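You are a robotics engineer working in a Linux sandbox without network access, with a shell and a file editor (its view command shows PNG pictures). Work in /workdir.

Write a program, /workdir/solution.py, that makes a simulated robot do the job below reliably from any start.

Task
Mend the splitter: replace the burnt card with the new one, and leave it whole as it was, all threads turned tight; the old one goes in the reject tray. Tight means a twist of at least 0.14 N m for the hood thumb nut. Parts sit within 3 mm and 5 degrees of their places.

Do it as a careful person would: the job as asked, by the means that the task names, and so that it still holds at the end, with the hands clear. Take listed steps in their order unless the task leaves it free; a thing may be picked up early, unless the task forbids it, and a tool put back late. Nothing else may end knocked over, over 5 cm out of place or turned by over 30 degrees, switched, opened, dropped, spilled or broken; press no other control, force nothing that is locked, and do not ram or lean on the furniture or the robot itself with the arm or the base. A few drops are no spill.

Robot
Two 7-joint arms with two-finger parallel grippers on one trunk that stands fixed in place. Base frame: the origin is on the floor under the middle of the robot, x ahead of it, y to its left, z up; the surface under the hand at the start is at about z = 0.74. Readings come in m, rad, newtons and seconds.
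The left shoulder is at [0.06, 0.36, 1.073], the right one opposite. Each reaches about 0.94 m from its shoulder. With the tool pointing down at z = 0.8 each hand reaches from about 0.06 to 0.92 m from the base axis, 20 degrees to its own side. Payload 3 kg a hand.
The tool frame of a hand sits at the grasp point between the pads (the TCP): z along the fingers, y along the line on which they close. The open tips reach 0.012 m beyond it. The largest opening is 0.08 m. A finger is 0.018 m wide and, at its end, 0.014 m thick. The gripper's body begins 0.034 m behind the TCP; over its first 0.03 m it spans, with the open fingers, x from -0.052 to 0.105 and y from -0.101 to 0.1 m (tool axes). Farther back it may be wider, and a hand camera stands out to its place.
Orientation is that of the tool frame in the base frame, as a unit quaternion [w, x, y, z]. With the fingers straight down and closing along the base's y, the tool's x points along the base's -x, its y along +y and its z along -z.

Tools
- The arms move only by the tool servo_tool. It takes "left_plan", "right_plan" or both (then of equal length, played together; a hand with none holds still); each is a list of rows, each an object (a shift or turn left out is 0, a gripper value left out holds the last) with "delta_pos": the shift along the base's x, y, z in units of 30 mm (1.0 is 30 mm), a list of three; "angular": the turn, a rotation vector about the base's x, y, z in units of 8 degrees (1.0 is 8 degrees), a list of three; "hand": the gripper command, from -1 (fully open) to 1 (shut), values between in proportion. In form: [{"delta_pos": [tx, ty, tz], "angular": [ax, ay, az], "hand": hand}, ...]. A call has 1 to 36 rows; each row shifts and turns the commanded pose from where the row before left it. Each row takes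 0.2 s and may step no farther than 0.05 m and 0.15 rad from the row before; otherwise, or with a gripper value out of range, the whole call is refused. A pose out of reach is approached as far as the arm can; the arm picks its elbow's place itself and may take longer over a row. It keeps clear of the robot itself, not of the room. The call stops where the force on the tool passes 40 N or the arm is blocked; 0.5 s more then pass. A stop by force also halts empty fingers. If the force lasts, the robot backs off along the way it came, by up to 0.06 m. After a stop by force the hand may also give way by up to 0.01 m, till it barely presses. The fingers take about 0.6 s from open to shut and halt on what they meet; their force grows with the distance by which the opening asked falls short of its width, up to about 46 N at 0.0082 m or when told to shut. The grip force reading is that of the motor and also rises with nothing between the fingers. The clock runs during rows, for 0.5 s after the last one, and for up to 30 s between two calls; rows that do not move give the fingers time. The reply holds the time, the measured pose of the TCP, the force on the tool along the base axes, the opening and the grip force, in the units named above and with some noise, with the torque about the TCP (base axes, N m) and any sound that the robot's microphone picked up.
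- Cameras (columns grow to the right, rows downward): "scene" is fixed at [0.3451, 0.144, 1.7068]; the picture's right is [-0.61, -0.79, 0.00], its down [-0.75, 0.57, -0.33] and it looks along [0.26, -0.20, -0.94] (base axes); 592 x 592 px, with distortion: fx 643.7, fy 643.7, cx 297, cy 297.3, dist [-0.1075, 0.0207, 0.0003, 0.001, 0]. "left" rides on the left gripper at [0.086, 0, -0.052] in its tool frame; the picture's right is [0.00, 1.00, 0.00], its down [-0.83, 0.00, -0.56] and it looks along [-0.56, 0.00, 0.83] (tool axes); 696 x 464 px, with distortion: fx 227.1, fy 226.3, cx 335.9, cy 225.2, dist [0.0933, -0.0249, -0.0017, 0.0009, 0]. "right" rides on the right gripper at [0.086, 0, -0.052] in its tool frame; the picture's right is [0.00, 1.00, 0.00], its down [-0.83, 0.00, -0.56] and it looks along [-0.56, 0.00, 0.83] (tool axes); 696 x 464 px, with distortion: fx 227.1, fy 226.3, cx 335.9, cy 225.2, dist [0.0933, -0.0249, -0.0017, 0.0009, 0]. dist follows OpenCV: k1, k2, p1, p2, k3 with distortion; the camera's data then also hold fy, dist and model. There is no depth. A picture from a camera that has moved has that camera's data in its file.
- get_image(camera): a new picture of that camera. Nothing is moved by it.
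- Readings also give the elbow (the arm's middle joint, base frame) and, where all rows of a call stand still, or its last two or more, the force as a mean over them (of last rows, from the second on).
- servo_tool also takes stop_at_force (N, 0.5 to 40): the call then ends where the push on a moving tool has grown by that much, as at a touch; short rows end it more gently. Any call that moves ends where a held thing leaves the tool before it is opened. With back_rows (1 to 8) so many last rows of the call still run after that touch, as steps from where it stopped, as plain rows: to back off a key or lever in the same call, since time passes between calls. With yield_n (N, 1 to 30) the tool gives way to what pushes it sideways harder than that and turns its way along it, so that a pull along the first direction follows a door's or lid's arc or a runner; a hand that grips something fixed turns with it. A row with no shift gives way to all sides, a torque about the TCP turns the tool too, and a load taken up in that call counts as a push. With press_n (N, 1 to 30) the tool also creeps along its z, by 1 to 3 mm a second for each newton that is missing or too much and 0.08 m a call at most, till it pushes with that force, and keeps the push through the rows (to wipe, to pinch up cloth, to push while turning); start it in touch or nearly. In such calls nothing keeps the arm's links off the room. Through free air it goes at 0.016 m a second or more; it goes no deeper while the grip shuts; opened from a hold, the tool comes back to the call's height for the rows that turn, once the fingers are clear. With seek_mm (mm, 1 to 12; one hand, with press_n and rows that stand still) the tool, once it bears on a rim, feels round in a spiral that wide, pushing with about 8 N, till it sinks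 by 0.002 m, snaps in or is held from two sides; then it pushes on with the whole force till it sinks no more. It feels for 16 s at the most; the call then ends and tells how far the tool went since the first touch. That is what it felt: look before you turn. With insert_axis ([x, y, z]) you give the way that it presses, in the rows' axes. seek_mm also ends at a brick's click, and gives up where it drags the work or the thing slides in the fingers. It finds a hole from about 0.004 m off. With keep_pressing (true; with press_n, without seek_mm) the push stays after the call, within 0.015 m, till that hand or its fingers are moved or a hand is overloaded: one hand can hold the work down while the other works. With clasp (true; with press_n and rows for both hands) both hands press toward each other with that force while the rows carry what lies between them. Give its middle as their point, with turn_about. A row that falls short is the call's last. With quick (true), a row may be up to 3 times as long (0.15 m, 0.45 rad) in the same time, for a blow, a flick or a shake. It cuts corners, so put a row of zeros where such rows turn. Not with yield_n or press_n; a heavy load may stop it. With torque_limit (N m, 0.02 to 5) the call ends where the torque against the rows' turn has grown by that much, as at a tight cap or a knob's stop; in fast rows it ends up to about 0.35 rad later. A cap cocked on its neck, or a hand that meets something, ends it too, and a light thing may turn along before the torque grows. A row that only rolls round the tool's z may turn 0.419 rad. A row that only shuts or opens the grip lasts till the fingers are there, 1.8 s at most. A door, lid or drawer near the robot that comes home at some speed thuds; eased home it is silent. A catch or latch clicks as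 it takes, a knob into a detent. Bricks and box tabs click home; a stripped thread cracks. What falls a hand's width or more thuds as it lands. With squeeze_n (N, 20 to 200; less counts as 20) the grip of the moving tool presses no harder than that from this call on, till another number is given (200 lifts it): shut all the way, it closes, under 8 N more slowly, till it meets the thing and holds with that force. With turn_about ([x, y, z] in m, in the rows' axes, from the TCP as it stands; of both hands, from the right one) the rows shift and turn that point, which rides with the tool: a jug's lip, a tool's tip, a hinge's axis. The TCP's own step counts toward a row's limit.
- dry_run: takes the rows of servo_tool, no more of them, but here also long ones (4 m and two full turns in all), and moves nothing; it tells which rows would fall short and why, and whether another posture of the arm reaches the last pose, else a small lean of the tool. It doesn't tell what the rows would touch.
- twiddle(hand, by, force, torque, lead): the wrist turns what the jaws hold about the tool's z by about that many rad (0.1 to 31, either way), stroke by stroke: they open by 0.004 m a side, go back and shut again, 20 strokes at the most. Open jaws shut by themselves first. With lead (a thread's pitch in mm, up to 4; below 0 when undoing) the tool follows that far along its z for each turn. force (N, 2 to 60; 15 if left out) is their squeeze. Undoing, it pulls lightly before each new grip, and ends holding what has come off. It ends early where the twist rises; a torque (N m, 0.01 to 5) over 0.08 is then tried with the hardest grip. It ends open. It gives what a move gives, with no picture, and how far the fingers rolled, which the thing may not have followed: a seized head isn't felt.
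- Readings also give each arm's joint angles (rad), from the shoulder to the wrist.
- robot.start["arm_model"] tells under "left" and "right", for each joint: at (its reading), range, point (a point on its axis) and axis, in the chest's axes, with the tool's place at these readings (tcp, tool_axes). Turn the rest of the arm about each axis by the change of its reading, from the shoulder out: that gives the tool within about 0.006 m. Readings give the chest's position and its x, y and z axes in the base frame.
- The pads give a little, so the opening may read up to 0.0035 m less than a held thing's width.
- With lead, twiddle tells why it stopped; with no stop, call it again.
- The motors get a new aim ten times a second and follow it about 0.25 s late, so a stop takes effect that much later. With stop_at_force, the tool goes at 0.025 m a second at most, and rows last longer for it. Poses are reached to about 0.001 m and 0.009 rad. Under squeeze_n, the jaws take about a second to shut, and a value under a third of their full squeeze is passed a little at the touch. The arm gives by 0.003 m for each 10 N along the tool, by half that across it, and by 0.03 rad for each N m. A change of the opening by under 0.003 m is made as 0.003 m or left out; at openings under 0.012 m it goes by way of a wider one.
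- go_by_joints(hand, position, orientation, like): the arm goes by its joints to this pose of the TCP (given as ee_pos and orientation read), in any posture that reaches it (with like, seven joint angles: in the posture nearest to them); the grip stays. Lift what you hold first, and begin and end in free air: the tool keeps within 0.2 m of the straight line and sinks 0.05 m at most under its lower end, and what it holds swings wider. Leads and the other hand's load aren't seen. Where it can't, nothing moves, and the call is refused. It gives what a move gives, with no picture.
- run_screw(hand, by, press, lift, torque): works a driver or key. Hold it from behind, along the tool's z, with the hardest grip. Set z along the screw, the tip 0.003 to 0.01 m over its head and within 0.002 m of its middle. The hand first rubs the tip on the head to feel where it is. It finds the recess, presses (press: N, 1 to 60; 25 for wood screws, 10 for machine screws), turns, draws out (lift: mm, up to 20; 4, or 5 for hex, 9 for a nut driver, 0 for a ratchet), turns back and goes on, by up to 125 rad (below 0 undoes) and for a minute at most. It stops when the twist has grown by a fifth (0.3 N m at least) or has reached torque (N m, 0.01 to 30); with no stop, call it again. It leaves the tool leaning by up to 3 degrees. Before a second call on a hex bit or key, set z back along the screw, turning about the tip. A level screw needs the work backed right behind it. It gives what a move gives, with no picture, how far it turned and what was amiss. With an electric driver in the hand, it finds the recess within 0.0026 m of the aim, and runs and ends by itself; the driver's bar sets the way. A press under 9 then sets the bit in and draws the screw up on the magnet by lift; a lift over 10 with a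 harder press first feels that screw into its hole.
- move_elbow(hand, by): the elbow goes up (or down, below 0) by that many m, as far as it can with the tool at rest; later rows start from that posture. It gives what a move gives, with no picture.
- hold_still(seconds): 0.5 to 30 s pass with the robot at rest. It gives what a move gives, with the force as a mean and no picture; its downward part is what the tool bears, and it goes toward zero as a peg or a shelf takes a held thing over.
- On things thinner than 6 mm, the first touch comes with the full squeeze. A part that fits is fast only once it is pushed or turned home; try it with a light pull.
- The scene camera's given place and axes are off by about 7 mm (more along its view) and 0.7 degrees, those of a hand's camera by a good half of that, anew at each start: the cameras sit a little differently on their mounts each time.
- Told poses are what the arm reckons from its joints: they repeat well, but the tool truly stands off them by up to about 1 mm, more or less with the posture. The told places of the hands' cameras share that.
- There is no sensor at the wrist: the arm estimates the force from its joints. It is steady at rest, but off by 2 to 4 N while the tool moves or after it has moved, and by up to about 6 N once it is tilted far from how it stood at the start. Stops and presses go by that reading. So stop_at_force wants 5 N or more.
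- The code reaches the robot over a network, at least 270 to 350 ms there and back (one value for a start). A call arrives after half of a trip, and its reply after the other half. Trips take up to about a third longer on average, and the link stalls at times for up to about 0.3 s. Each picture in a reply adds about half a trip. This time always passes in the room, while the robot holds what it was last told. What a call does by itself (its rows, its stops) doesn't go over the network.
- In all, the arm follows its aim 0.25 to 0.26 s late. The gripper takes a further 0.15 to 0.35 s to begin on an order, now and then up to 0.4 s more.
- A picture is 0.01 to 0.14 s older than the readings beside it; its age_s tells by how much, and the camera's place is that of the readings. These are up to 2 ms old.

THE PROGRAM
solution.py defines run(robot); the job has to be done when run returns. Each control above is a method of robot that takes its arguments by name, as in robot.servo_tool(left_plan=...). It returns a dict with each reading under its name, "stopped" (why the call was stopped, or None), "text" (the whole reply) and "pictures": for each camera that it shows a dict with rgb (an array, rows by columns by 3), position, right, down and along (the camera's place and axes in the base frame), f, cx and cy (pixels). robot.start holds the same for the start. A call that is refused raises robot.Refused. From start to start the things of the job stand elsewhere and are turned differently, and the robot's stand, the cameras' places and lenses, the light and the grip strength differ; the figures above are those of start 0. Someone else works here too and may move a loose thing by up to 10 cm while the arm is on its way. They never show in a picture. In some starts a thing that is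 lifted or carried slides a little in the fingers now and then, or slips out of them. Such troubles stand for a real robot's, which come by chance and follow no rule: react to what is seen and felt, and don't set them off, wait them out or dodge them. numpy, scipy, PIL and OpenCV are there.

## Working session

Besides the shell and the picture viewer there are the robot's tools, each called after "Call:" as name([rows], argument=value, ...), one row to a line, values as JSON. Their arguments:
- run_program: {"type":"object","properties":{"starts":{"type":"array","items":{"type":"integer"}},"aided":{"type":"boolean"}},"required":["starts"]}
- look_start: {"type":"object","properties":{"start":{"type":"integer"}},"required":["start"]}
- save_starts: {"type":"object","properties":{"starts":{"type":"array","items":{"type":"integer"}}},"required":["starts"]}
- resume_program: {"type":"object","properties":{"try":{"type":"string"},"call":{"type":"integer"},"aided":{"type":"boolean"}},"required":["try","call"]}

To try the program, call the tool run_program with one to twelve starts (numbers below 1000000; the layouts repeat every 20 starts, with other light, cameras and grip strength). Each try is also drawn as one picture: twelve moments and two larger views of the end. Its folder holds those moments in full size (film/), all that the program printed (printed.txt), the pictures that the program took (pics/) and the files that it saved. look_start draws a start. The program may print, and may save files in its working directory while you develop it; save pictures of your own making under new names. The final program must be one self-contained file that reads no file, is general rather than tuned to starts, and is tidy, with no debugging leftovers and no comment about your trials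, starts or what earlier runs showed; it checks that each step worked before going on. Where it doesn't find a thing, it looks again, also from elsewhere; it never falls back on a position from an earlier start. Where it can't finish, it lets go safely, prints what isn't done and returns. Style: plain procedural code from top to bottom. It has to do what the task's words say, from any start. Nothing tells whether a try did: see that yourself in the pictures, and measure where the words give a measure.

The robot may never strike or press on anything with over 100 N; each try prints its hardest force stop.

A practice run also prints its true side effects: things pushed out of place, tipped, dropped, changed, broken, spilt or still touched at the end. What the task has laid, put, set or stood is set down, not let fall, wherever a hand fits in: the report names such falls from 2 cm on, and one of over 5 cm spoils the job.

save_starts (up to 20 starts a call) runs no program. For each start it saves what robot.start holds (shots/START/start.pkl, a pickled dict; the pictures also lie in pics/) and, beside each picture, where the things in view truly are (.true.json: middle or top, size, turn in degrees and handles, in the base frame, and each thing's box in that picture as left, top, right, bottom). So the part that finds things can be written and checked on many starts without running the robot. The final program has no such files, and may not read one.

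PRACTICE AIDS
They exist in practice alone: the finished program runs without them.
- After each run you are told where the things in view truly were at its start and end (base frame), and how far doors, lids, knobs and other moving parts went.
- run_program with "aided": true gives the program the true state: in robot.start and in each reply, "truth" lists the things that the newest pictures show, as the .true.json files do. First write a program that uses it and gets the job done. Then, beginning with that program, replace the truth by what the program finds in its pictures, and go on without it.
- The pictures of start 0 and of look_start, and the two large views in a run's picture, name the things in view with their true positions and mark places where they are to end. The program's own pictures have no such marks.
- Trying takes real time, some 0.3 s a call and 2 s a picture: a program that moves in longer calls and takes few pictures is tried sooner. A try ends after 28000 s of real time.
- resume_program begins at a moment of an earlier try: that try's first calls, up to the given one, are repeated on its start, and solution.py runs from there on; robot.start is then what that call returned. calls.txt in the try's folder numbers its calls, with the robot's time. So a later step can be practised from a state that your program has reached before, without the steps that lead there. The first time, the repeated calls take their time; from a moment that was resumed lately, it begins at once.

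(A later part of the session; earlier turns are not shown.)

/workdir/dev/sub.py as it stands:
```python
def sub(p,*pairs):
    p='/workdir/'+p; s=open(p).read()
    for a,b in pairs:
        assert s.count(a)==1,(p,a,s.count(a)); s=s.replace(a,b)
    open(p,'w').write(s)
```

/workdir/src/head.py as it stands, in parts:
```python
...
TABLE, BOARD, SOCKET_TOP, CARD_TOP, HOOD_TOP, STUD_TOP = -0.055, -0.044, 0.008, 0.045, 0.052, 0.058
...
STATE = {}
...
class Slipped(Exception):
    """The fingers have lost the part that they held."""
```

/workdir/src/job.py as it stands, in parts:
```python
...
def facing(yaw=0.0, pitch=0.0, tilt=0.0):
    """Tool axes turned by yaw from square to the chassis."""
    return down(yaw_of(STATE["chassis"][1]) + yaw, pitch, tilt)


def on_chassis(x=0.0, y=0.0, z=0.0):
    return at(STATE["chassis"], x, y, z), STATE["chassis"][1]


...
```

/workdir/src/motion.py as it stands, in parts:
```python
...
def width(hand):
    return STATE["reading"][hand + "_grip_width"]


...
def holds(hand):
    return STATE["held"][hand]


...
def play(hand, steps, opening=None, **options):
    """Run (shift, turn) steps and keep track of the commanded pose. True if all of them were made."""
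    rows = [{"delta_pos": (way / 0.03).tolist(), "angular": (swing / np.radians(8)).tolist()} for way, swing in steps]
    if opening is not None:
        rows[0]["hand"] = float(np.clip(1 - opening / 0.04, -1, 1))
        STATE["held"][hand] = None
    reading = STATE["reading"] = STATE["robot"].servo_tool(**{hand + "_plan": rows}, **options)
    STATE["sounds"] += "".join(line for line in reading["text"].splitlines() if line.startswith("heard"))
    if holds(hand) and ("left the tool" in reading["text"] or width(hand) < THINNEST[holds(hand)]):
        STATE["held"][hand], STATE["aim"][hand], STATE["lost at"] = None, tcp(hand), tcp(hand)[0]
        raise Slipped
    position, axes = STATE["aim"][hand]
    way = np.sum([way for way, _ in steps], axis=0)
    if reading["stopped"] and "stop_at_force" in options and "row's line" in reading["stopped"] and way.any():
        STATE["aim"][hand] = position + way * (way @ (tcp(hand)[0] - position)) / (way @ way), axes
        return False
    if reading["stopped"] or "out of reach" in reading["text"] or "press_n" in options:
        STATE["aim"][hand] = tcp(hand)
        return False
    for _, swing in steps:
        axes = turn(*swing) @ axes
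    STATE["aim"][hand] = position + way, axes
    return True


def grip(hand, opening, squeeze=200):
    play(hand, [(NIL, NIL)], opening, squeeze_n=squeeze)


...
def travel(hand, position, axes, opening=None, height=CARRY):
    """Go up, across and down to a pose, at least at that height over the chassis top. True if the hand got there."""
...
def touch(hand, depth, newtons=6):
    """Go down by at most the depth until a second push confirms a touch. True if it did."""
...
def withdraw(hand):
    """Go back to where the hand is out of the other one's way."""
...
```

```bash
cd /workdir && cat src/job.py
```

```text
# ---------------------------------------------------------------- finding things

# A view is the TCP's x and y from a thing, its height over the chassis top and the hand's yaw. Edges measure
# best where they cross the pixel rows on a slant, hence the odd yaws.
SURVEY_VIEWS = [(-0.04, 0, 0.21, 0), (-0.04, 0.12, 0.21, 0), (-0.04, -0.12, 0.21, 0), (-0.15, 0, 0.21, 0),
                (-0.02, 0, 0.21, -QUARTER), (-0.02, 0, 0.21, QUARTER)]
CALIBRATION_VIEWS = [(0.01, 0.03, 0.135, 0.15), (-0.02, 0.08, 0.11, -0.15), (-0.02, -0.04, 0.11, 0.2), (0, 0, 0.11, 0.95),
                     (0, 0, 0.11, -1.35), (-0.01, 0, 0.12, -2.85)]


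def facing(yaw=0.0, pitch=0.0, tilt=0.0):
    """Tool axes turned by yaw from square to the chassis."""
    return down(yaw_of(STATE["chassis"][1]) + yaw, pitch, tilt)


def on_chassis(x=0.0, y=0.0, z=0.0):
    return at(STATE["chassis"], x, y, z), STATE["chassis"][1]


def look_at(hand, point, view, opening=None):
    x, y, height, yaw = view
    position = np.append(point[:2], STATE["level"] + height) + STATE["chassis"][1] @ [x, y, 0]
    travel(hand, position, facing(yaw), opening)
    return look(hand)


def survey(hand, find, pose, radius=0.16):
    """Look for a thing from high up, from one place after another."""
    for view in SURVEY_VIEWS:
        found = find(look_at(hand, pose[0], view), pose, radius)
        if found:
            return found
    return None


def seek(hand, find, pose, view, opening=None):
    """Find a thing from close by; if it is not at the pose, search for it and go there."""
    for _ in range(5):
        picture = look_at(hand, pose[0], view, opening)
        found = find(picture, pose, NEAR)
        if found and np.linalg.norm((found[0] - pose[0])[:2]) < NEAR:
            return found
        pose = found or find(picture, pose, 0.13) or survey(hand, find, pose)
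        if pose is None:
            break
    return None


def locate(hand, name, find, pose, view, opening=None):
    found = seek(hand, find, pose, view, opening)
    if found is None:
        raise Stuck(f"{name} is not to be found")
    return found


def sight_chassis(hand, view=(0, 0, CARRY, 0.35)):
    STATE["chassis"] = locate(hand, "the chassis", find_chassis, STATE["chassis"], view)


def feel_level():
    """Touch the hood, so that heights are known the way the arm tells them."""
    for _ in range(3):
        STATE["chassis"] = locate("left", "the splitter", find_splitter, STATE["chassis"], (0, 0, 0.14, 0), 0.02)
        travel("left", *[on_chassis(z=HOOD_TOP + TIPS + 0.018)[0], facing()])
        touched = touch("left", 0.035)
        level = tcp("left")[0][2] - TIPS - HOOD_TOP
        lift_clear("left", 0.015)
        if touched:
            STATE["level"] = STATE["chassis"][0][2] = level
            return
    raise Stuck("the hood's top is not where it shows")


def calibrate(hand):
    """Find how the hand's camera sits on its mount, from the hood's vents seen from all round."""
    side = 1 if hand == "left" else -1

    def hood_at(unknowns):
        return at(hood, *unknowns[6:8]), hood[1] @ turn(z=unknowns[8])

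    def errors(unknowns):
        return unknowns[9] + np.concatenate([misfit(mounted(picture, unknowns), fit[2], hood_at(unknowns))
                                             for picture, fit in fits])

    for _ in range(3):
        hood = on_chassis(z=HOOD_TOP)
        pictures = [look_at(hand, hood[0], (x, side * y, height, side * yaw), 0.08)
                    for x, y, height, yaw in CALIBRATION_VIEWS]
        fits = [(picture, fit_hood(picture, hood, NEAR)) for picture in pictures]
        fits = [(picture, fit) for picture, fit in fits if fit]
        if len(fits) >= 5:
            result = least_squares(errors, np.zeros(10), x_scale="jac", loss="soft_l1", f_scale=0.3)
            if np.percentile(np.abs(result.fun), 90) < 0.6:
                STATE["mount"][hand] = result.x[:6]
                STATE["chassis"] = at(hood_at(result.x), z=-HOOD_TOP), hood_at(result.x)[1]
                return
        found = locate(hand, "the splitter", find_splitter, STATE["chassis"], (0, 0, 0.14, 0))
        STATE["chassis"] = np.append(found[0][:2], STATE["level"]), found[1]
    raise Stuck(f"the {hand} camera's views of the hood do not agree")


# ---------------------------------------------------------------- loose parts

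def free_spot(x, y, size):
    """The bare place of this size on the board that is nearest to (x, y) in the chassis frame."""
    spots = sorted(((a, b) for a in np.arange(-0.07, 0.051, 0.01) for b in np.arange(0.13 + size[1] / 2, 0.32, 0.01)),
                   key=lambda spot: np.hypot(spot[0] - x, spot[1] - y))
    for view in ((0.02, 0.23, 0.17, 0), (-0.04, 0.26, 0.21, 0), (0, 0.14, 0.17, -QUARTER)):
        picture = look_at("left", STATE["chassis"][0], view)
        for spot in spots:
            if is_bare_board(picture, on_chassis(*spot, BOARD), size):
                return on_chassis(*spot, BOARD)[0]
    raise Stuck("there is no room on the board to put a part aside")


def set_down(hand, position, axes, opening):
    """Carry the held part till the TCP is about at the position, feel for the ground and let go."""
    travel(hand, position + UP * 0.02, axes)
    if not touch(hand, 0.05):
        raise Stuck(f"there is no ground under the {holds(hand)}")
    grip(hand, opening)
    lift_clear(hand, 0.02)


def fallen(height):
    """The point at this height over the board under where a part was last lost."""
    return np.append(STATE["lost at"][:2], STATE["level"] + BOARD + height)


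def overlap(position, axes, opening):
    """How much of the fingers, the gripper's body and the wrist would be inside of what stands about."""
    blocks = [((-0.009, 0.009), (side * opening / 2, side * (opening / 2 + 0.016)), (-0.03, -0.004)) for side in (1, -1)]
    blocks += [((-0.052, 0.105), (-0.1, 0.1), (-0.064, -0.034)), ((-0.06, 0.06), (-0.06, 0.06), (-0.3, -0.064))]
    points = np.vstack([np.reshape(np.meshgrid(*[np.linspace(*span, 15) for span in block]), (3, -1)).T for block in blocks])
    points = (position + points @ axes.T - STATE["chassis"][0]) @ STATE["chassis"][1]
    return sum(np.all((low < points) & (points < high), 1).sum() for low, high in np.transpose(KEEP_OUT, (0, 2, 1)))


def grasps(point, opening, yaws):
    """The tool axes for taking a low part, those with the most room first."""
    return sorted((facing(yaw, pitch) for pitch in (0, 0.3, -0.3, 0.55) for yaw in yaws),
                  key=lambda axes: overlap(point - 0.01 * axes[:, 2], axes, opening))


def pick_up(hand, part, point, axes, opening, gap):
    """Feel for the ground beside a low part and take it, with that gap under the fingertips. True if it came along."""
    position = point - 0.008 * axes[:, 2]
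    if travel(hand, position + UP * 0.08, axes, opening):
        lower(hand, position + UP * 0.012, axes, (0.03, 0.01))
        if touch(hand, 0.035):
            rise(hand, gap, step=0.004)
            take(hand, part, 200 if part == "nut" else LIGHT_SQUEEZE)
            with suppress(Slipped):
                if not held_fast(hand):
                    rise(hand, 0.02, step=0.01)
                    return True
            grip(hand, opening)
    return False


# ---------------------------------------------------------------- the nuts

def stud(y, height):
    """The point on a stud's axis at this height over the hood."""
    return on_chassis(0, y, HOOD_TOP + height)[0]


def rewind(y, end):
    """Let go of a nut, roll back to one end of the stroke and centre on the stud."""
    roll("left", end * STROKE / 2 - wrist("left"), 0.03)
    trim("left")
    move("left", stud(y, NUT_GRIP + 0.001), down(yaw_of(STATE["aim"]["left"][1])))


def undo_nut(y):
    """Unscrew a nut and tell how many strokes that took; the hand ends up holding it."""
    for _ in range(4):
        sight_chassis("left")
        travel("left", stud(y, NUT_GRIP + 0.025), facing(-QUARTER), 0.034)
        if lower("left", stud(y, NUT_GRIP + 0.001), facing(-QUARTER), (0.014,)):
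            grip("left", 0, LIGHT_SQUEEZE)
            if abs(width("left") - 2 * NUT_RADIUS) < 0.002:
                break
            grip("left", 0.034)
    else:
        raise Stuck("the fingers do not get hold of a nut")
    for stroke in range(20):
        rewind(y, -1)
        roll("left", STROKE, 0, squeeze_n=200)
        if not held_fast("left"):
            STATE["held"]["left"] = "nut"
            return stroke + 1
    raise Stuck("a nut does not come off")


def pick_nut(point, others):
    """Pick up the loose nut that lies at the point or nearest to it. True if it sits square in the fingers."""
    nut = point, np.eye(3)
    for attempt in range(6):
        nut = locate("left", "a nut", partial(find_nut, others=others), nut, (0, -0.08, CARRY, -QUARTER), 0.036)
        axes = grasps(nut[0], 0.036, np.radians([-90, -45, -135, 0, -180, 45, 90, 135]))[attempt]
        if pick_up("left", "nut", nut[0], axes, 0.036, NUT_GRIP - TIPS):
            return axes[2, 2] < -0.99
    raise Stuck("a nut cannot be picked up")


def park_nut(others):
    """Put the held nut down on the board and tell where."""
    for _ in range(4):
        with suppress(Slipped):
            if not holds("left"):
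                pick_nut(fallen(NUT_HEIGHT / 2), others)
            lift_clear("left", 0.012)
            spot = free_spot(-0.05, 0.17, (0.085, 0.07))
            set_down("left", spot + UP * NUT_GRIP, facing(-QUARTER), 0.034)
            return spot + UP * NUT_HEIGHT / 2
    raise Stuck("a nut cannot be put aside")


def turn_nut_over():
    """Tip the held nut onto its other face, or off its rim, and tell where it lies.

    It goes by quarter turns, between fingers that keep it from rolling away.
    """
    nut = on_chassis(*ELBOW_ROOM)[0]
    set_down("left", nut + UP * NUT_GRIP, facing(QUARTER if width("left") > 0.014 else 0), 0.026)
    move("left", nut + UP * (TIPS + 0.023), facing(QUARTER))
    rise("left", -0.009)
    grip("left", 0, LIGHT_SQUEEZE)
    for height in [NUT_RADIUS] if width("left") > THINNEST["nut"] else [NUT_HEIGHT / 2, NUT_RADIUS]:
        grip("left", 0.026)
        move("left", nut + UP * 0.024, facing(QUARTER, 0.8))
        touch("left", 0.016)
        take("left", "nut")
        middle = within(tcp("left"), nut + UP * height)
        rise("left", 0.01)
        move("left", nut + UP * 0.024, facing(QUARTER, -0.45))
        touch("left", 0.016)
        nut[:2] = at(tcp("left"), *middle)[:2]
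    grip("left", 0.034)
    lift_clear("left", 0.02)
    return nut + UP * NUT_HEIGHT / 2


def start_nut(y, nudge):
    """Set the held nut on its stud and turn it till the thread has it."""
    sight_chassis("left")
    axes = down(yaw_of(tcp("left")[1]) + 1.6 - wrist("left"))
    over = stud(y, STUD_TOP - HOOD_TOP + NUT_GRIP + 0.008) + nudge
    travel("left", over + UP * 0.016, axes)
    trim("left")
    lower("left", over, axes, (0.008,))
    if touch("left", 0.016):
        roll("left", -3.6, step=0.3, press_n=4)
        if held_fast("left"):
            return True
    lift_clear("left", 0.012)
    return False


def is_tight(y):
    """Turn a nut slowly with a firm grip, a little past the twist. True if it meets that twist twice running."""
    rewind(y, 0.5)
    for _ in range(2):
        grip("left", 0)
        if roll("left", -0.9, step=0.05, torque_limit=NUT_TORQUE):
            return False
        roll("left", -0.15, step=0.05)
        grip("left", 0.03)
    return True


def nut_gap(y):
    """How high a nut stands over the hood, felt with the fingertips."""
    lift_clear("left", 0.016)
    grip("left", 0.004)
    move("left", stud(y, NUT_HEIGHT + TIPS + 0.007))
    touch("left", 0.012)
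    gap = tcp("left")[0][2] - stud(y, NUT_HEIGHT + TIPS)[2]
    lift_clear("left", 0.012)
    return gap


def fit_nut(y, point, others, strokes):
    """Screw a nut on by as many strokes as it took to undo, then on till it is tight and down on the hood."""
    for nudge in NUDGES:
        try:
            if not pick_nut(point, others):
                point = park_nut(others)
            elif start_nut(y, 0.001 * nudge):
                break
            else:
                point = turn_nut_over()
        except Slipped:
            point = fallen(NUT_HEIGHT / 2)
    else:
        raise Stuck("a nut does not take the thread")
    for stroke in range(1, strokes + 8):
        rewind(y, 1)
        roll("left", -STROKE, 0, squeeze_n=LIGHT_SQUEEZE, torque_limit=NUT_TORQUE)
        if stroke >= strokes and is_tight(y):
            if nut_gap(y) < 0.0018:
                return
            travel("left", stud(y, NUT_GRIP + 0.025), facing(-QUARTER), 0.034, 0)
            lower("left", stud(y, NUT_GRIP + 0.001), facing(-QUARTER))
    raise Stuck("a nut does not come tight on the hood")


# ---------------------------------------------------------------- the hood

def locate_hood(hood):
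    return locate("left", "the hood", find_hood, hood, (0, 0, CARRY, -1.3), 0.08)


def pick_hood(hood):
    """Lift the hood from the pose, or from wherever it has got to."""
    for _ in range(4):
        hood = locate_hood(hood)
        lean = hood[1] @ turn(z=-yaw_of(hood[1]))
        axes = lean @ facing(wrap(yaw_of(hood[1]) - yaw_of(STATE["chassis"][1]), np.pi) - QUARTER)
        hold = at(hood, z=-HOOD_GRIP)
        travel("left", hold + UP * 0.04, axes)
        if lower("left", hold, axes, (0.032,)):
            take("left", "hood")
            with suppress(Slipped):
                rise("left", STATE["level"] + CARRY - tcp("left")[0][2], step=0.01)
                return
    raise Stuck("the hood cannot be lifted")


def park_hood(spot):
    """Put the hood from the chassis or from the hand down at a spot on the board, and tell its pose."""
    hood = on_chassis(z=HOOD_TOP)
    for _ in range(4):
        try:
            if not holds("left"):
                pick_hood(hood)
            set_down("left", spot + UP * (HOOD_TOP - HOOD_GRIP), facing(-QUARTER), 0.08)
            return spot + UP * HOOD_TOP, STATE["chassis"][1]
        except Slipped:
            hood = fallen(HOOD_TOP), hood[1]
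    raise Stuck("the hood cannot be put aside")


def lower_hood(nudge):
    """Bring the held hood down over the studs. True if it rests on the chassis."""
    travel("left", on_chassis(z=CARRY)[0], facing(-QUARTER))
    picture, hand = look("left"), tcp("left")
    fit = fit_hood(picture, (hand[0] + UP * HOOD_GRIP, STATE["chassis"][1]), 0.015, (-0.012, -0.006, 0))
    if not fit:
        return False
    axes = STATE["chassis"][1] @ fit[1][1].T @ hand[1]
    seated = on_chassis(z=HOOD_TOP)[0] + nudge - axes @ within(hand, fit[1][0])
    lower("left", seated + UP * 0.012, axes, (0.056,))
    if touch("left", 0.02, 8) and tcp("left")[0][2] < seated[2] + 0.004:
        return True
    lift_clear("left", STATE["level"] + CARRY - tcp("left")[0][2])
    return False


def refit_hood(hood):
    """Put the hood back; the chassis is sighted first, as the hood in the hand hides its marks."""
    spot = hood[0] - UP * HOOD_TOP
    for nudge in NUDGES:
        sight_chassis("left")
        pick_hood(hood)
        try:
            if not lower_hood(0.001 * nudge):
                hood = park_hood(spot)
                continue
            grip("left", 0.08)
            lift_clear("left", 0.03)
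            hood = locate_hood(on_chassis(z=HOOD_TOP))
        except Slipped:
            hood = locate_hood((fallen(HOOD_TOP), hood[1]))
        if np.linalg.norm(within(STATE["chassis"], hood[0]) - UP * HOOD_TOP) < 0.003:
            return
    raise Stuck("the hood does not go over the studs")


# ---------------------------------------------------------------- the cards

def burnt_colour():
    """Which slot holds the scorched card."""
    for view in ((0, 0, CARRY, -QUARTER), (-0.03, 0.02, CARRY, -QUARTER), (0.03, -0.02, CARRY, -QUARTER)):
        picture = look_at("left", STATE["chassis"][0], view)
        faces = {colour: (on_chassis(0, y, CARD_TOP - 0.012)[0], STATE["chassis"][1] @ FACE) for colour, y in SLOTS.items()}
        shares = sorted((dark_share(picture, colour, face, (0.038, 0.018)), colour) for colour, face in faces.items())
        if shares[-1][0] > 0.15 + 2 * shares[-2][0]:
            return shares[-1][1]
    raise Stuck("no card shows a burn")


def pull_card(colour):
    for _ in range(4):
        sight_chassis("right")
        hold = on_chassis(0, SLOTS[colour], CARD_TOP - CARD_GRIP)[0]
        travel("right", hold + UP * 0.03, facing(), 0.014)
        if lower("right", hold, facing(), (0.02, 0.008)):
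            take("right", "card")
            before = load("right")
            with suppress(Slipped):
                rise("right", 0.012, step=0.003)
                if load("right") > before - 9:
                    return
                touch("right", 0.014)
        grip("right", 0.014)
    raise Stuck("the card does not come out of its slot")


def hand_over(bare_up):
    """Stand the card that the left hand holds by its edges upright, and take its top edge with the right one."""
    travel("left", on_chassis(-0.12, 0.04, 0.15)[0], facing(-1.1))
    move("left", STATE["aim"]["left"][0], facing(-1.1, -QUARTER))
    hold = at(tcp("left"), CARD_GRIP - CARD_PINCH, 0, 0.01)
    axes = facing(QUARTER - 1.1 + (0 if bare_up else np.pi))
    travel("right", hold + UP * 0.03, axes, 0.02)
    if not lower("right", hold, axes, (0.016,)):
        raise Stuck("the hands do not meet over the card")
    take("right", "card")
    grip("left", 0.07)
    move("left", at(tcp("left"), 0.02, 0, -0.07), step=0.02)
    withdraw("left")


def pinch_card(hand, colour, others, point, turns):
    """Pick a fallen card up by two edges, the hand turned by one of the turns. True if its bare face is up."""
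    card = point, np.eye(3)
    for attempt in range(8):
        for aside in (0, 0.05, -0.05):
            card = locate(hand, "the fallen card", partial(find_fallen_card, colour=colour, others=others), card,
                          (0.08, aside, CARRY, 0))
            picture = look(hand)
            if len(turns) > 1 or shows_contacts(picture, card):
                break
        x, y, _ = within(STATE["chassis"], card[0])
        if abs(x) < 0.05 and abs(y) < 0.06:
            # Among the other cards, upright fingers shut along a lane between them, first over the empty socket.
            lanes = [lane for lane in np.arange(-0.06, 0.061, 0.002)
                     if all(abs(lane - SLOTS[other] + 0.002) > 0.016 for other in SLOTS if other != colour)]
            lane = min(lanes, key=lambda lane: abs(lane - y - (0, 0.012, -0.012, 0)[attempt // 2]))
            grasp = on_chassis(x, lane, 0.004)[0], facing(-QUARTER), 0.076, 0 if attempt % 2 else SOCKET_TOP
        else:
            yaws = yaw_of(card[1]) - yaw_of(STATE["chassis"][1]) + QUARTER + np.radians(turns)
            grasp = card[0], grasps(card[0], 0.054, yaws)[attempt % len(yaws)], 0.054, 0
        if pick_up(hand, "fallen card", *grasp):
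            return not shows_chip(picture, card)
    raise Stuck("the fallen card cannot be picked up")


def recover_card(colour, others):
    """Get a fallen card back into the right hand: from its slot, or by way of the table and the left hand."""
    slot = on_chassis(0, SLOTS[colour], CARD_TOP)
    standing = fit_card(look_at("right", slot[0], (0, 0, CARRY, -QUARTER), 0.014), colour, slot, 0.006)
    if standing and np.linalg.norm(standing[1][0] - slot[0]) < 0.005:
        return pull_card(colour)
    spot = on_chassis(*ELBOW_ROOM)[0]
    pinch_card("right", colour, others, fallen(0.003), [0, 180, 90, 270])
    set_down("right", spot + UP * 0.03, down(yaw_of(tcp("right")[1])), 0.06)
    withdraw("right")
    return hand_over(pinch_card("left", colour, others, spot, [0]))


def lay_in_tray(tray):
    """Stand the held card in the tray on a slant and let it sink over a finger."""
    travel("right", at(tray, 0.004, 0, 0.05), facing(QUARTER, tilt=-0.4))
    if touch("right", 0.04) and is_tray_floor(look("right"), tray):
        grip("right", 0.02)
        move("right", at((tcp("right")[0], tray[1]), -0.018, 0, -0.014), step=0.004, stop_at_force=6)
    lift_clear("right", 0.03)


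def discard_card(colour):
    """Put the held card in the reject tray and tell where it lies."""
    tray = on_chassis(0, -0.22, BOARD + 0.011)
    for _ in range(8):
        withdraw("left")
        with suppress(Slipped):
            tray = locate("right", "the reject tray", find_tray, tray, (0.03 if holds("right") else 0.05, 0, CARRY, 0))
            if holds("right"):
                lay_in_tray(tray)
                STATE["lost at"] = tray[0]
            elif tray_has_card(look("right"), tray):
                return tray[0]
            else:
                recover_card(colour, [])
    raise Stuck("the burnt card is not in the tray")


def pick_spare(colour, burnt):
    """Take the new card out of its holder. False if it does not stand there."""
    spare = on_chassis(0, -0.15, SPARE_TOP)
    for _ in range(4):
        spare = seek("right", partial(find_spare, colour=colour, others=[burnt]), spare, (0.01, 0.06, CARRY, 0), 0.014)
        if spare is None:
            return False
        axes = down(yaw_of(spare[1]))
        travel("right", spare[0] + UP * 0.03, axes)
        if lower("right", spare[0] - UP * CARD_GRIP, axes, (0.02, 0.008)):
            take("right", "card")
            with suppress(Slipped):
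                rise("right", 0.03, step=0.008)
                return True
        grip("right", 0.014)
    raise Stuck("the new card cannot be picked up")


def aim_card(colour):
    """The TCP pose that seats the held card: the left camera compares it with a card that is in place."""
    neighbour = next(other for other in SLOTS if other != colour)
    for slant in (0.2, -0.2, 0):
        travel("left", on_chassis(0.1 * slant, 0.19, 0.135)[0], facing(slant - QUARTER, -0.35))
        picture, hand = look("left"), tcp("right")
        upright = hand[1] @ down(0).T
        card = fit_card(picture, colour, (hand[0] + UP * CARD_GRIP, upright), 0.015)
        placed = fit_card(picture, neighbour, on_chassis(0, SLOTS[neighbour], CARD_TOP), 0.008)
        if card and placed:
            axes = STATE["chassis"][1] @ card[1][1].T @ hand[1]
            slot = on_chassis(within(STATE["chassis"], placed[1][0])[0], SLOTS[colour], CARD_TOP)[0]
            return slot - axes @ within(hand, card[1][0]), axes
    raise Stuck("the new card does not show in the fingers")


def push_card(colour, nudge):
    """Set the held card into its slot and press it home. True if it snapped in."""
    sight_chassis("right", (0, SLOTS[colour], CARRY, 0.35))
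    move("right", on_chassis(0, SLOTS[colour], CARRY)[0], facing())
    seated, axes = aim_card(colour)
    seated += nudge
    STATE["sounds"] = ""
    move("right", seated + UP * 0.04, axes, step=0.015)
    trim("right")
    lower("right", seated + UP * 0.011, axes, (0.016, 0.007))
    touch("right", 0.013)
    if tcp("right")[0][2] > seated[2] + 0.004:
        play("right", [(NIL, NIL)] * 2, press_n=28, seek_mm=2)
    if "snap" not in STATE["sounds"]:
        play("right", [(NIL, NIL)] * 12, press_n=30)
    if "snap" in STATE["sounds"]:
        grip("right", 0.014)
    lift_clear("right", 0.025)
    return not holds("right") and "pop" not in STATE["sounds"].split("snap")[-1]


def seat_card(colour, burnt):
    STATE["lost at"] = on_chassis(0, -0.15)[0]
    for nudge in NUDGES:
        withdraw("left")
        with suppress(Slipped):
            if not holds("right") and not pick_spare(colour, burnt):
                recover_card(colour, [burnt])
            if push_card(colour, 0.0007 * nudge):
                return
    raise Stuck("the new card does not snap into its slot")


# ---------------------------------------------------------------- the job

def let_go():
    """Set whatever a hand still holds down in front of the board, open the hand and take it away."""
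    for hand, y in (("left", 0.2), ("right", -0.2)):
        with suppress(Slipped):
            if holds(hand):
                travel(hand, on_chassis(-0.16, y, TABLE + 0.07)[0], facing())
                touch(hand, 0.07)
        grip(hand, min(width(hand) + 0.014, 0.08))
        withdraw(hand)


def mend(to_do):
    """Do the job and strike each step off the list when it is done."""
    withdraw("right")
    splitter = survey("left", find_splitter, STATE["chassis"], 0.3)
    if splitter is None:
        raise Stuck("the splitter is not to be found")
    STATE["chassis"] = splitter
    feel_level()
    calibrate("left")
    withdraw("left")
    calibrate("right")
    withdraw("right")

    nuts, strokes = [], []
    for y in (STUD_Y, -STUD_Y):
        strokes.append(undo_nut(y))
        nuts.append(park_nut(nuts + [stud(-STUD_Y, 0)] * (y > 0)))
    hood = park_hood(free_spot(0.02, 0.24, (0.1, 0.15)))
    to_do.remove("open the splitter")

    sight_chassis("left")
    colour = burnt_colour()
    withdraw("left")
    pull_card(colour)
    burnt = discard_card(colour)
    to_do.remove("put the burnt card in the reject tray")
    seat_card(colour, burnt)
    withdraw("right")
    to_do.remove("seat the new card")

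    refit_hood(hood)
    to_do.remove("refit the hood")
    fit_nut(STUD_Y, nuts[0], [], strokes[0])
    fit_nut(-STUD_Y, nuts[1], [stud(STUD_Y, 0)], strokes[1])
    withdraw("left")
    to_do.remove("tighten the nuts")


def run(robot):
    level = TABLE_Z - TABLE
    STATE.update(robot=robot, reading=robot.start, model=robot.start["arm_model"], sounds="", level=level,
                 chassis=(np.array([0.55, 0.0, level]), np.eye(3)), mount={hand: np.zeros(6) for hand in REST})
    STATE.update(aim={hand: tcp(hand) for hand in REST}, held={hand: None for hand in REST},
                 posture={hand: robot.start[hand + "_joint angles"] for hand in REST})
    to_do = ["open the splitter", "put the burnt card in the reject tray", "seat the new card", "refit the hood",
             "tighten the nuts"]
    try:
        mend(to_do)
        print("The splitter is mended.")
    except (Stuck, robot.Refused) as trouble:
        print(f"Stopped: {trouble}. Not done: {'; '.join(to_do)}.")
        let_go()
```

```bash
cd /workdir && cat src/vision.py && cat dev/hook.py && cat dev/build.sh && cat dev/sumlog.py
```

```text
# ---------------------------------------------------------------- pictures

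def mounted(picture, error):
    """The picture with its camera moved by the error of the mount (shift and turn, in camera axes)."""
    axes = np.array([picture["right"], picture["down"], picture["along"]], float).T
    return dict(picture, eye=picture["position"] + axes @ error[:3], axes=axes @ turn(*error[3:6]))


def balanced(picture):
    """The picture without its colour cast, judged by the grey gripper along its lower edge."""
    grey = np.median(picture["rgb"][-40:].reshape(-1, 3), axis=0) + 1
    return dict(picture, rgb=(picture["rgb"] * grey.mean() / grey).astype(np.float32))


def look(hand):
    play(hand, [(NIL, NIL)] * 2)
    trim(hand)
    return balanced(mounted(STATE["robot"].get_image(camera=hand)["pictures"][hand], STATE["mount"][hand]))


def project(picture, points):
    local = (points - picture["eye"]) @ picture["axes"]
    depth = np.maximum(local[..., 2], 1e-4)
    x, y = local[..., 0] / depth, local[..., 1] / depth
    k1, k2, p1, p2, k3 = picture["dist"]
    r2 = np.minimum(x * x + y * y, 3.5)
    gain = 1 + r2 * (k1 + r2 * (k2 + r2 * k3))
    return np.stack([picture["f"] * (x * gain + 2 * p1 * x * y + p2 * (r2 + 2 * x * x)) + picture["cx"],
                     picture["fy"] * (y * gain + p1 * (r2 + 2 * y * y) + 2 * p2 * x * y) + picture["cy"]], -1)


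def sample(picture, pixels):
    pixels = np.clip(pixels, -10, 2000).astype(np.float32)
    return cv2.remap(picture["rgb"], pixels[..., 0], pixels[..., 1], cv2.INTER_CUBIC, borderValue=(128, 128, 128))


def grid(size, grain):
    """The x of the rows and the y of the columns of a plane view."""
    x, y = [(np.arange(n) - (n - 1) / 2) * grain for n in np.round(np.asarray(size) / grain).astype(int)]
    return x[:, None], y[None, :]


def plane_view(picture, pose, size, grain):
    """What the picture shows on the x-y plane of a frame."""
    x, y = grid(size, grain)
    return sample(picture, project(picture, pose[0] + x[..., None] * pose[1][:, 0] + y[..., None] * pose[1][:, 1]))


def purity(colours, colour):
    return colours @ TINTS[colour] / (colours.sum(-1) + 20)


def search(picture, pattern, pose, radius, yaws=(0.0,), count=1, grain=0.001):
    """The best matches of a flat pattern in the plane of a pose, as (score, pose).

    A pattern is its size, the tints to compare and its patches (x, y, size x, size y, colour) on a grey
    ground; a patch without size y is a disc.
    """
    size, tints, patches = pattern
    x, y = grid(size, grain)
    template = np.full((x.size, y.size, 3), 128.0)
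    for at_x, at_y, size_x, size_y, colour in patches:
        dx, dy = np.abs(x - at_x), np.abs(y - at_y)
        depth = np.minimum(size_x / 2 - dx, size_y / 2 - dy) if size_y else size_x / 2 - np.hypot(dx, dy)
        template += np.clip(depth / grain + 0.5, 0, 1)[..., None] * (np.array(colour) - template)
    template = (template @ np.transpose(tints)).astype(np.float32)
    matches = []
    for yaw in yaws:
        axes = pose[1] @ turn(z=yaw)
        view = plane_view(picture, (pose[0], axes), np.array(size) + 2 * radius, grain) @ np.transpose(tints)
        # Added grain keeps faint shading from scoring like a real contrast.
        view += np.random.default_rng(0).normal(0, 6, view.shape)
        scores = cv2.matchTemplate(view.astype(np.float32), template, cv2.TM_CCOEFF_NORMED)
        for _ in range(count):
            row, column = np.unravel_index(scores.argmax(), scores.shape)
            offset = (np.array([row, column]) - (np.array(scores.shape) - 1) / 2) * grain
            matches.append((float(scores[row, column]), (at((pose[0], axes), *offset), axes)))
            cv2.circle(scores, (int(column), int(row)), int(0.012 / grain), -1, -1)
    best = []
    for score, match in sorted(matches, key=lambda match: -match[0]):
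        if len(best) < count and all(np.linalg.norm(match[0] - other[0]) > 0.01 for _, other in best):
            best.append((score, match))
    return best


def box_outline(x, y, size_x, size_y, tint, pitch=0.002):
    """Rows of (point, tangent, tint) anticlockwise round a rectangle inside which the tint is stronger."""
    corners = np.array([[1, 1, 0], [-1, 1, 0], [-1, -1, 0], [1, -1, 0]]) * [size_x / 2, size_y / 2, 0] + [x, y, 0]
    rows = []
    for a, b in zip(corners, np.roll(corners, -1, 0)):
        length = np.linalg.norm(b - a)
        count = int(np.clip(length / pitch, 2, 16))
        rows += [[*(a + (b - a) * (i + 1) / (count + 1)), *((b - a) / length), *tint] for i in range(count)]
    return np.array(rows)


def find_edges(picture, outline, pose, reach):
    """Look across an outline for its edges: the model points, pixels and normals of those that show."""
    points = pose[0] + outline[:, :3] @ pose[1].T
    pixels = project(picture, points)
    tangent = project(picture, points + 1e-4 * outline[:, 3:6] @ pose[1].T) - pixels
    normal = np.stack([tangent[:, 1], -tangent[:, 0]], 1) / (np.linalg.norm(tangent, axis=1)[:, None] + 1e-12)
    offsets = np.arange(-reach - 1, reach + 1.01, 0.25)
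    colours = sample(picture, pixels[:, None] + normal[:, None] * offsets[:, None])
    slope = 4 * gaussian_filter1d(np.einsum("ijk,ik->ij", colours, outline[:, 6:]), 2, order=1, mode="nearest")
    near = (slope * (1 - 0.3 * (offsets / reach) ** 2))[:, 4:-4].argmax(1)[:, None] + np.arange(9)
    crest = np.take_along_axis(slope, near, 1)
    weight = np.maximum(crest - 0.5 * crest[:, 4:5], 1e-9)
    found = (weight * offsets[near]).sum(1) / weight.sum(1)
    shows = (crest[:, 4] > 5) & np.all((pixels > 4) & (pixels < np.array(picture["rgb"].shape[1::-1]) - 5), 1)
    return outline[shows, :3], (pixels + normal * found[:, None])[shows], normal[shows]


def misfit(picture, edges, pose):
    points, pixels, normal = edges
    return np.sum((project(picture, pose[0] + points @ pose[1].T) - pixels) * normal, 1)


def fit_outline(picture, outline, guess, slack, reaches=(3, 2, 1.5)):
    """Fit a pose to the edges of an outline; it may leave the guess by about the slack (shift and turn).

    Gives the share of the outline that was found, the pose and the edges. A seventh unknown takes up how
    blur makes all edges look wider or narrower.
    """
    slack = np.append(np.maximum(slack, 1e-7), 0.25)
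    scaled = np.zeros(7)

    def pose_at(scaled):
        return at(guess, *scaled[:3] * slack[:3]), guess[1] @ turn(*scaled[3:6] * slack[3:6])

    def offsets(scaled):
        return misfit(picture, edges, pose_at(scaled)) + scaled[6] * slack[6]

    def errors(scaled):
        return np.append(np.arcsinh(2 * np.tanh(offsets(scaled) / (0.8 * reach)) * 1.5), scaled)

    for reach in reaches:
        rows = outline(within(pose_at(scaled), picture["eye"])) if callable(outline) else outline
        edges = find_edges(picture, rows, pose_at(scaled), reach)
        scaled = least_squares(errors, scaled, max_nfev=20).x
    close = np.abs(offsets(scaled)) < 0.7
    return close.sum() / len(rows), pose_at(scaled), tuple(part[close] for part in edges)


def best_fit(fits, least):
    """The (share, pose, edges) that explains the most of its outline, or None if that is too little."""
    best = max(fits, key=lambda fit: fit[0], default=None)
    return best if best is not None and best[0] >= least else None


# ---------------------------------------------------------------- recognising the parts

PAINT = {"red": (170, 45, 35), "green": (25, 115, 50), "blue": (20, 70, 150)}
ANY_YAW = np.radians(np.arange(-180, 180, 4))
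HALF_TURN = np.radians(np.arange(-88, 90, 4))
MARK_PATTERN = (0.016, 0.09), list(TINTS.values()), [(0, y, 0.007, 0.014, PAINT[c]) for c, y in SLOTS.items()]
MARKS = np.vstack([box_outline(MARK_X, y, 0.007, 0.014, TINTS[c]) for c, y in SLOTS.items()])
VENT_PATTERN = (0.05, 0.088), [DARK], [(0, 0.008 * i, 0.034, 0.0024, NIL) for i in range(-4, 5)]
VENTS = np.vstack([box_outline(0, 0.008 * i, 0.034, 0.0024, DARK, 0.004) for i in range(-4, 5)])
NUT_PATTERN = (0.034, 0.034), [DARK], [(0, 0, 0.022, None, NIL)]
# A card's frame: the origin in the middle of its top edge, z toward that edge, y out of its bare face.
FACE = np.array([[-1.0, 0, 0], [0, 0, 1], [0, 1, 0]])


def yaws_for(radius, wide):
    """Close to where a thing is expected, only its expected turn is tried."""
    return np.radians([-6, -3, 0, 3, 6]) if radius <= NEAR else wide


def nut_outline(eye):
    """The silhouette of a nut as seen from the eye, in the frame of its middle."""
    angles = np.linspace(0, 2 * np.pi, 48, endpoint=False)
    out = np.stack([np.cos(angles), np.sin(angles), 0 * angles], 1)
    points = out * NUT_RADIUS + np.where(out @ eye > NUT_RADIUS, -0.5, 0.5)[:, None] * NUT_HEIGHT * UP
    return np.hstack([points, np.cross(UP, out), np.tile(DARK, (len(out), 1))])


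def card_outline(colour):
    """The body of a card, seen from above and from the side of its bare face."""
    rows = box_outline(0, -0.018, 0.044, 0.036, TINTS[colour])
    rows[:, 2] = np.where(rows[:, 1] > -1e-4, -0.0008, 0.0008)
    return np.hstack([rows[:, :3] @ FACE, rows[:, 3:6] @ FACE, rows[:, 6:]])


def find_chassis(picture, pose, radius):
    matches = search(picture, MARK_PATTERN, (at(pose, MARK_X), pose[1]), radius, yaws_for(radius, ANY_YAW), 2)
    fit = best_fit([fit_outline(picture, MARKS, (at(match, -MARK_X), match[1]), [0.002, 0.002, 0, 0, 0, 0.04])
                    for score, match in matches if score > 0.5], 0.6)
    return fit and fit[1]


def fit_hood(picture, pose, radius, heights=(-0.006, 0, 0.006), tilt=0.03):
    """The hood's top by its vents; each match is also tried one vent further, as they look alike."""
    score, match = max((search(picture, VENT_PATTERN, (at(pose, z=height), pose[1]), radius,
                               yaws_for(radius, HALF_TURN))[0] for height in heights), key=lambda found: found[0])
    return best_fit([fit_outline(picture, VENTS, (at(match, y=0.008 * i), match[1]), [0.004] * 3 + [tilt, tilt, 0.04])
                     for i in (0, -1, 1) if score > 0.4], 0.75)


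def find_hood(picture, pose, radius):
    """A hood that is not level at the expected height may have fallen onto the studs or lean on the chassis."""
    fits = [fit_hood(picture, pose, radius)]
    if radius > NEAR and not (fits[0] and fits[0][0] > 0.9):
        top = np.append(pose[0][:2], STATE["level"] + HOOD_TOP)
        fits += [fit_hood(picture, (top, STATE["chassis"][1] @ turn(lean)), radius, np.arange(TABLE, 0.014, 0.007), 0.12)
                 for lean in (0, -0.35)]
    fit = best_fit(filter(None, fits), 0.85)
    return fit and fit[1]


def find_splitter(picture, pose, radius):
    """The chassis under its hood; it takes both vents and marks, as a drawing can show either."""
    fit = fit_hood(picture, (at(pose, z=HOOD_TOP), pose[1]), radius)
    return fit and find_chassis(picture, (at(fit[1], z=-HOOD_TOP), turn(z=yaw_of(fit[1][1]))), 0.015)


def apart(point, others, distance):
    return all(np.linalg.norm((point - other)[:2]) > distance for other in others)


def nearest(poses, pose):
    return min(poses, key=lambda found: np.linalg.norm(found[0] - pose[0]), default=None)


def find_nut(picture, pose, radius, others):
    """Farther from where it is expected, a nut may lie on the board, the chassis or the hood."""
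    levels = [pose[0][2]] if radius <= NEAR else STATE["level"] + NUT_HEIGHT / 2 + np.array([BOARD, 0, HOOD_TOP])
    fits = [fit_outline(picture, nut_outline, match, [0.004, 0.004, 0.004, 0, 0, 0]) for level in levels
            for score, match in search(picture, NUT_PATTERN, (np.append(pose[0][:2], level), pose[1]), radius, count=4)
            if score > 0.6]
    return nearest([found for share, found, _ in fits if share > 0.7 and apart(found[0], others, 0.014)], pose)


def patches(picture, pose, radius, colour, least, grain):
    """The patches of a colour in the plane of a pose, as rectangles: (pose, length along its x, width, share filled)."""
    view = plane_view(picture, pose, (2 * radius, 2 * radius), grain)
    shows = (purity(view, colour) > least) & (view.argmax(-1) == np.argmax(TINTS[colour]))
    shows = cv2.medianBlur(shows.astype(np.uint8), 3)
    found = []
    for contour in cv2.findContours(shows, cv2.RETR_EXTERNAL, cv2.CHAIN_APPROX_SIMPLE)[0]:
        middle, sides, angle = cv2.minAreaRect(contour[..., ::-1].copy())
        axes = pose[1] @ turn(z=np.radians(angle + 90 * (sides[1] > sides[0])))
        found.append(((at(pose, *(np.array(middle) - (len(shows) - 1) / 2) * grain), axes), max(sides) * grain,
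                      min(sides) * grain, cv2.contourArea(contour) / max(np.prod(sides), 1)))
    return found


def find_tray(picture, pose, radius):
    """The middle of a red rectangle of the tray's size, whatever lies in it."""
    return nearest([(found[0], pose[1]) for found, long, short, share in patches(picture, pose, radius + 0.08, "red", 0.3, 0.002)
                    if 0.075 < short < 0.115 and 0.1 < long < 0.14 and share > 0.6], pose)


def is_tray_floor(picture, tray):
    return np.mean(purity(plane_view(picture, tray, (0.06, 0.06), 0.002), "red") > 0.2) > 0.4


def tray_has_card(picture, tray):
    return np.mean(purity(plane_view(picture, tray, (0.07, 0.07), 0.002), "red") < 0.1) > 0.08


def is_bare_board(picture, pose, size):
    """Whether the area is blue all over, with nothing dark on it."""
    view = cv2.blur(plane_view(picture, pose, size, 0.002), (3, 3))
    return np.all(purity(view, "blue") > 0.06) and np.all(view.sum(-1) > 0.4 * np.median(view.sum(-1)))


def find_spare(picture, pose, radius, colour, others):
    """The card that stands in its holder, from the side of its bare face."""
    pattern = (0.06, 0.05), [TINTS[colour]], [(0, 0, 0.044, 0.014, PAINT[colour])]
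    matches = search(picture, pattern, (at(pose, z=-0.018), pose[1]), radius, count=3)
    fit = best_fit([fit_outline(picture, card_outline(colour), (at(match, dx, dy, 0.018), match[1]),
                                [0.004, 0.004, 0.0003, 0, 0, 0.03], (4, 2, 1.5))
                    for score, match in matches
                    if score > 0.35 and apart(match[0], others, 0.04) and apart(match[0], STATE["chassis"][:1], 0.1)
                    for dx in (-0.004, 0, 0.004) for dy in (-0.003, 0.003)], 0.65)
    return fit and fit[1]


def gold(picture, card, y):
    """How golden a strip across a flat card shows."""
    return np.mean(plane_view(picture, (at(card, y=y), card[1]), (0.03, 0.004), 0.001) @ GOLD)


def find_fallen_card(picture, pose, radius, colour, others):
    """Where to pinch a loose card, with x across it; if it lies flat, y points away from its gold contacts."""
    cards, board = [], (np.append(pose[0][:2], STATE["level"] + BOARD), np.eye(3))
    for patch, long, short, _ in patches(picture, board, radius + 0.06, colour, 0.025, 0.001):
        # The larger it shows on the plane of the board, the higher it lies.
        card = picture["eye"] + (patch[0] - picture["eye"]) * 0.044 / max(long, 0.001), patch[1]
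        x, _, height = within(STATE["chassis"], card[0])
        if long > 0.038 and x < 0.13 and height < 0.06 and apart(patch[0], others, 0.035):
            if short > 0.75 * long:
                card = max(((card[0], card[1] @ turn(z=i * QUARTER)) for i in range(4)),
                           key=lambda turned: gold(picture, turned, -0.019))
                card = at(card, y=0.022 * short / long - CARD_PINCH), card[1]
            cards.append(card)
    return nearest(cards, pose)


def shows_contacts(picture, card):
    """Whether the contacts of a card that lies flat stand out; glare turns them white."""
    return gold(picture, card, CARD_PINCH - 0.041) > gold(picture, card, CARD_PINCH - 0.005) + 22


def shows_chip(picture, card):
    """Whether a card that lies flat has its components up."""
    light = cv2.blur(plane_view(picture, (at(card, y=0.007), card[1]), (0.034, 0.028), 0.001).max(-1), (3, 3))
    return light.min() < 0.55 * np.median(light)


def fit_card(picture, colour, pose, radius):
    """A card that is free to shift and turn in its own plane."""
    pattern = (0.06, 0.05), [TINTS[colour]], [(0, 0, 0.044, 0.036, PAINT[colour])]
    match = search(picture, pattern, (at(pose, z=-0.018), pose[1] @ FACE), radius, np.radians([-16, -8, 0, 8, 16]))[0][1]
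    return best_fit([fit_outline(picture, card_outline(colour), (at(match, y=0.018 + dz), match[1] @ FACE),
                                 [0.003, 0, 0.003, 0, 0.1, 0]) for dz in (0, 0.003, 0.006)], 0.65)


def dark_share(picture, colour, pose, size):
    """How much of a card's face lacks the card's colour, under a burn."""
    strength = plane_view(picture, pose, size, 0.001) @ TINTS[colour]
    return float(np.mean(strength < 0.4 * np.percentile(strength, 85))) if np.percentile(strength, 85) > 20 else 0.0




# ================================================================ DEV HOOK
import pickle, time as _time
np.set_printoptions(suppress=True,linewidth=220,precision=2)
DEV={'n':0,'truth':None,'depth':0}
def log(*a):
    with open('log.txt','a') as f: print(f"{STATE['reading']['time']:6.1f}",'  '*DEV['depth'],*a,file=f)
def _extra(r,n=160): return [l[:n] for l in r['text'].split('\n') if not l.startswith(('left_','right_','chest','time','left j','right j','stops so far'))]
def _fmt(x):
    if isinstance(x,tuple) and len(x)==2 and isinstance(x[1],np.ndarray) and x[1].shape==(3,3):
        R=x[1] if x[1][2,2]>0 else x[1]@down(0).T
        return f"{np.round(x[0]*1000,1)}r{np.round(np.degrees(Rotation.from_matrix(R).as_rotvec()),1)}"
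    if isinstance(x,tuple) and len(x)==3 and isinstance(x[1],tuple): return f"{x[0]:.2f}:{_fmt(x[1])}"
    if isinstance(x,np.ndarray) and x.shape==(3,): return str(np.round(x*1000,1))
    if isinstance(x,(float,np.floating)): return f"{x:.4f}"
    if isinstance(x,list): return '['+', '.join(_fmt(y) for y in x)+']'
    if isinstance(x,(str,bool,int,np.bool_,type(None))): return str(x)
    return '.'
def _st(h):
    r=STATE['reading']; return f"{h[0]} p={_fmt(tcp(h))} F={r[h+'_force']} Mz={r[h+'_moment'][2]} w={r[h+'_grip_width']} g={r[h+'_grasp_force']}"
class _Proxy:
    def __init__(s,r): s.r=r; s.start=r.start; s.Refused=r.Refused; s.calls=0
    def servo_tool(s,**k):
        s.calls+=1; return s.r.servo_tool(**k)
    def move_elbow(s,**k):
        s.calls+=1; return s.r.move_elbow(**k)
    def go_by_joints(s,**k):
        s.calls+=1; r=s.r.go_by_joints(**k); STATE['reading']=r; log('gbj',k['hand'],r['right_elbow'],_extra(r)); return r
    def get_image(s,camera):
        s.calls+=1; r=s.r.get_image(camera=camera); DEV['n']+=1
        d=dict(r['pictures'][camera]); d.update(truth=r.get('truth'),cam=camera,mount=STATE['mount'].get(camera),level=STATE['level'],chassis=STATE['chassis'],tools={h:tcp(h) for h in REST},ws={h:width(h) for h in REST},call=s.calls)
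        pickle.dump(d,open(f"snap_{DEV['n']:03d}.pkl",'wb'))
        pickle.dump({k:v for k,v in STATE.items() if k not in('robot','reading')},open(f"state_{s.calls:04d}.pkl",'wb'))
        out=[]
        seen=DEV.setdefault('seen',{})
        for t in (r.get('truth') or []):
            if 'centre' not in t or t['name'] in('repair board',): continue
            key=(t['name'],tuple(t['centre']),t['yaw'],t['tilt'])
            if key in seen: continue
            seen[key]=1; txt=f"{t['name'].split()[-1] if t['name']!='burnt card' else 'BURNT'}{[round(c*1000) for c in t['centre']]}y{t['yaw']:.0f}t{t['tilt']}"
            for h in REST:
                if np.linalg.norm(tcp(h)[0]-t['centre'])<0.035: txt+=f"(in {h[0]} {np.round(within(tcp(h),np.array(t['centre']))*1000,1)})"
            out.append(txt)
        log(f"pic {DEV['n']} call {s.calls} {camera}",STATE['reading'].get(camera+'_elbow',''),*out)
        return r
_play=play
def play(hand,steps,opening=None,**o):
    try: ok=_play(hand,steps,opening,**o)
    except Slipped:
        log('SLIPPED',_st(hand),_extra(STATE['reading']),'call',STATE['robot'].calls); raise
    e=_extra(STATE['reading'])
    e=[x for x in e if 'changed by as much as was asked' not in x or o.get('stop_at_force',0)>8]
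    if 'passed its limit' in STATE['reading']['text']: log('FULL',_extra(STATE['reading'],400))
    e=[x for x in e if not x.startswith('hardest press')]
    el=STATE['reading'][hand+'_elbow']
    if hand=='right': DEV['el']=min(DEV.get('el',(0,)),(el[1],STATE['reading']['time']))
    if el[1]<-0.39: log('ELBOW',hand,el,_fmt(tcp(hand)))
    if e or 'press_n' in o or 'torque_limit' in o: log('EV',_st(hand),{k:v for k,v in o.items()},e)
    return ok
def _wrap(name,enter=False,state=None):
    f=globals()[name]
    def g(*a,**k):
        if enter: log('>',name,*[_fmt(x) for x in a],f"call {STATE['robot'].calls}"); DEV['depth']+=1
        try: r=f(*a,**k)
        finally: DEV['depth']-=enter
        h=state or (a[0] if a and isinstance(a[0],str) and a[0] in REST else None)
        if name=='calibrate': log('mount',STATE['mount'][h][:3]*1000,np.degrees(STATE['mount'][h][3:]),_fmt(STATE['chassis']))
        if name=='feel_level': log('level',STATE['level'])
        log('<' if enter else '=',name,*([] if enter else [_fmt(x) for x in a if isinstance(x,(str,float))]),'->',_fmt(r),_st(h) if h and name not in('seek','survey','calibrate') else '')
        return r
    globals()[name]=g
for _n in 'feel_level calibrate free_spot turn_nut_over pinch_card pick_up recover_card hand_over lay_in_tray undo_nut pick_nut park_nut start_nut fit_nut pick_hood park_hood lower_hood refit_hood burnt_colour pull_card discard_card pick_spare aim_card push_card seat_card let_go survey'.split():
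    if _n in globals(): _wrap(_n,True,None if _n in('calibrate','survey','pick_up','pinch_card') else 'right' if 'card' in _n or 'spare' in _n else 'left')
for _n in 'seek dark_share touch held_fast lower set_down grip fit_card fit_hood scorched_share is_tray_floor tray_has_card'.split():
    if _n in globals(): _wrap(_n)
for _n in 'is_tight nut_gap'.split():
    if _n in globals(): _wrap(_n,False,'left')
_run=run
def run(robot):
    robot=_Proxy(robot); _run(robot)
    log('END calls',robot.calls,'elbow',DEV.get('el'))
    if robot.start.get('truth') is not None: robot.get_image('scene')
#!/bin/sh
cd /workdir
cat src/head.py src/motion.py src/vision.py src/job.py > solution.py
for f in "$@"; do cat dev/$f.py >> solution.py; done
python -m py_compile solution.py && wc -l solution.py
import sys,glob,re
run=sys.argv[1]
NORM=dict(pick_nut=2,start_nut=2,pick_hood=2,lower_hood=1,pick_spare=1,push_card=1)
for d in sorted(glob.glob(f'/workdir/runs/{run}_start*'),key=lambda d:int(d.split('start')[-1])):
    L=open(d+'/log.txt').read().split('\n')
    c=lambda s:sum(s in l for l in L)
    print(d.split('start')[-1],{k:c('> '+k+' ') for k in NORM if c('> '+k+' ')!=NORM[k]} or '','undo',*[l.split('-> ')[1].split()[0] for l in L if '< undo_nut' in l],''.join(l.split('-> ')[1][0] for l in L if '= is_tight' in l),*[l.split('-> ')[1].split()[0][-2:] for l in L if '= nut_gap' in l],*[f'{k}:{c(k)}' for k in('seek_mm','ELBOW') if c(k)])
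    for i,l in enumerate(L):
        if 'SLIPPED' in l or 'FULL' in l or 'crack' in l or 'out of reach' in l or 'blocked' in l or ('lower ' in l and '-> False' in l) or ('thud' in l):
            print('    ',re.sub(r'\s+',' ',re.sub(r'F=.*?Mz=\S+','',l)).replace('; the commanded pose is now the measured one','')[:330 if 'FULL' in l else 150])
            nx=[x for x in L[i:i+12] if ' pic ' in x]
            if nx: print('        ',re.sub(r'.*?\]','',nx[0],1)[:130])
```

```bash
cd /workdir && python - <<'E'
import sys; sys.path.insert(0,'dev')
from sub import sub
sub('src/job.py',
('''        with suppress(Slipped):
            if holds(hand):
                travel(hand, on_chassis(-0.16, y, TABLE + 0.07)[0], facing())
                touch(hand, 0.07)
        grip(hand, min(width(hand) + 0.014, 0.08))
        withdraw(hand)
''','''        with suppress(Slipped, STATE["robot"].Refused):
            if holds(hand):
                travel(hand, on_chassis(-0.16, y, TABLE + 0.07)[0], facing())
                touch(hand, 0.07)
        with suppress(STATE["robot"].Refused):
            grip(hand, min(width(hand) + 0.014, 0.08))
            withdraw(hand)
'''),
('''    except (Stuck, robot.Refused) as trouble:''','''    except (Stuck, Slipped, robot.Refused) as trouble:'''))
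sub('src/motion.py',('''        raise Slipped
''','''        raise Slipped(f"the {hand} hand has lost what it held")
'''))
E
dev/build.sh hook
```

```text
1292 solution.py
```

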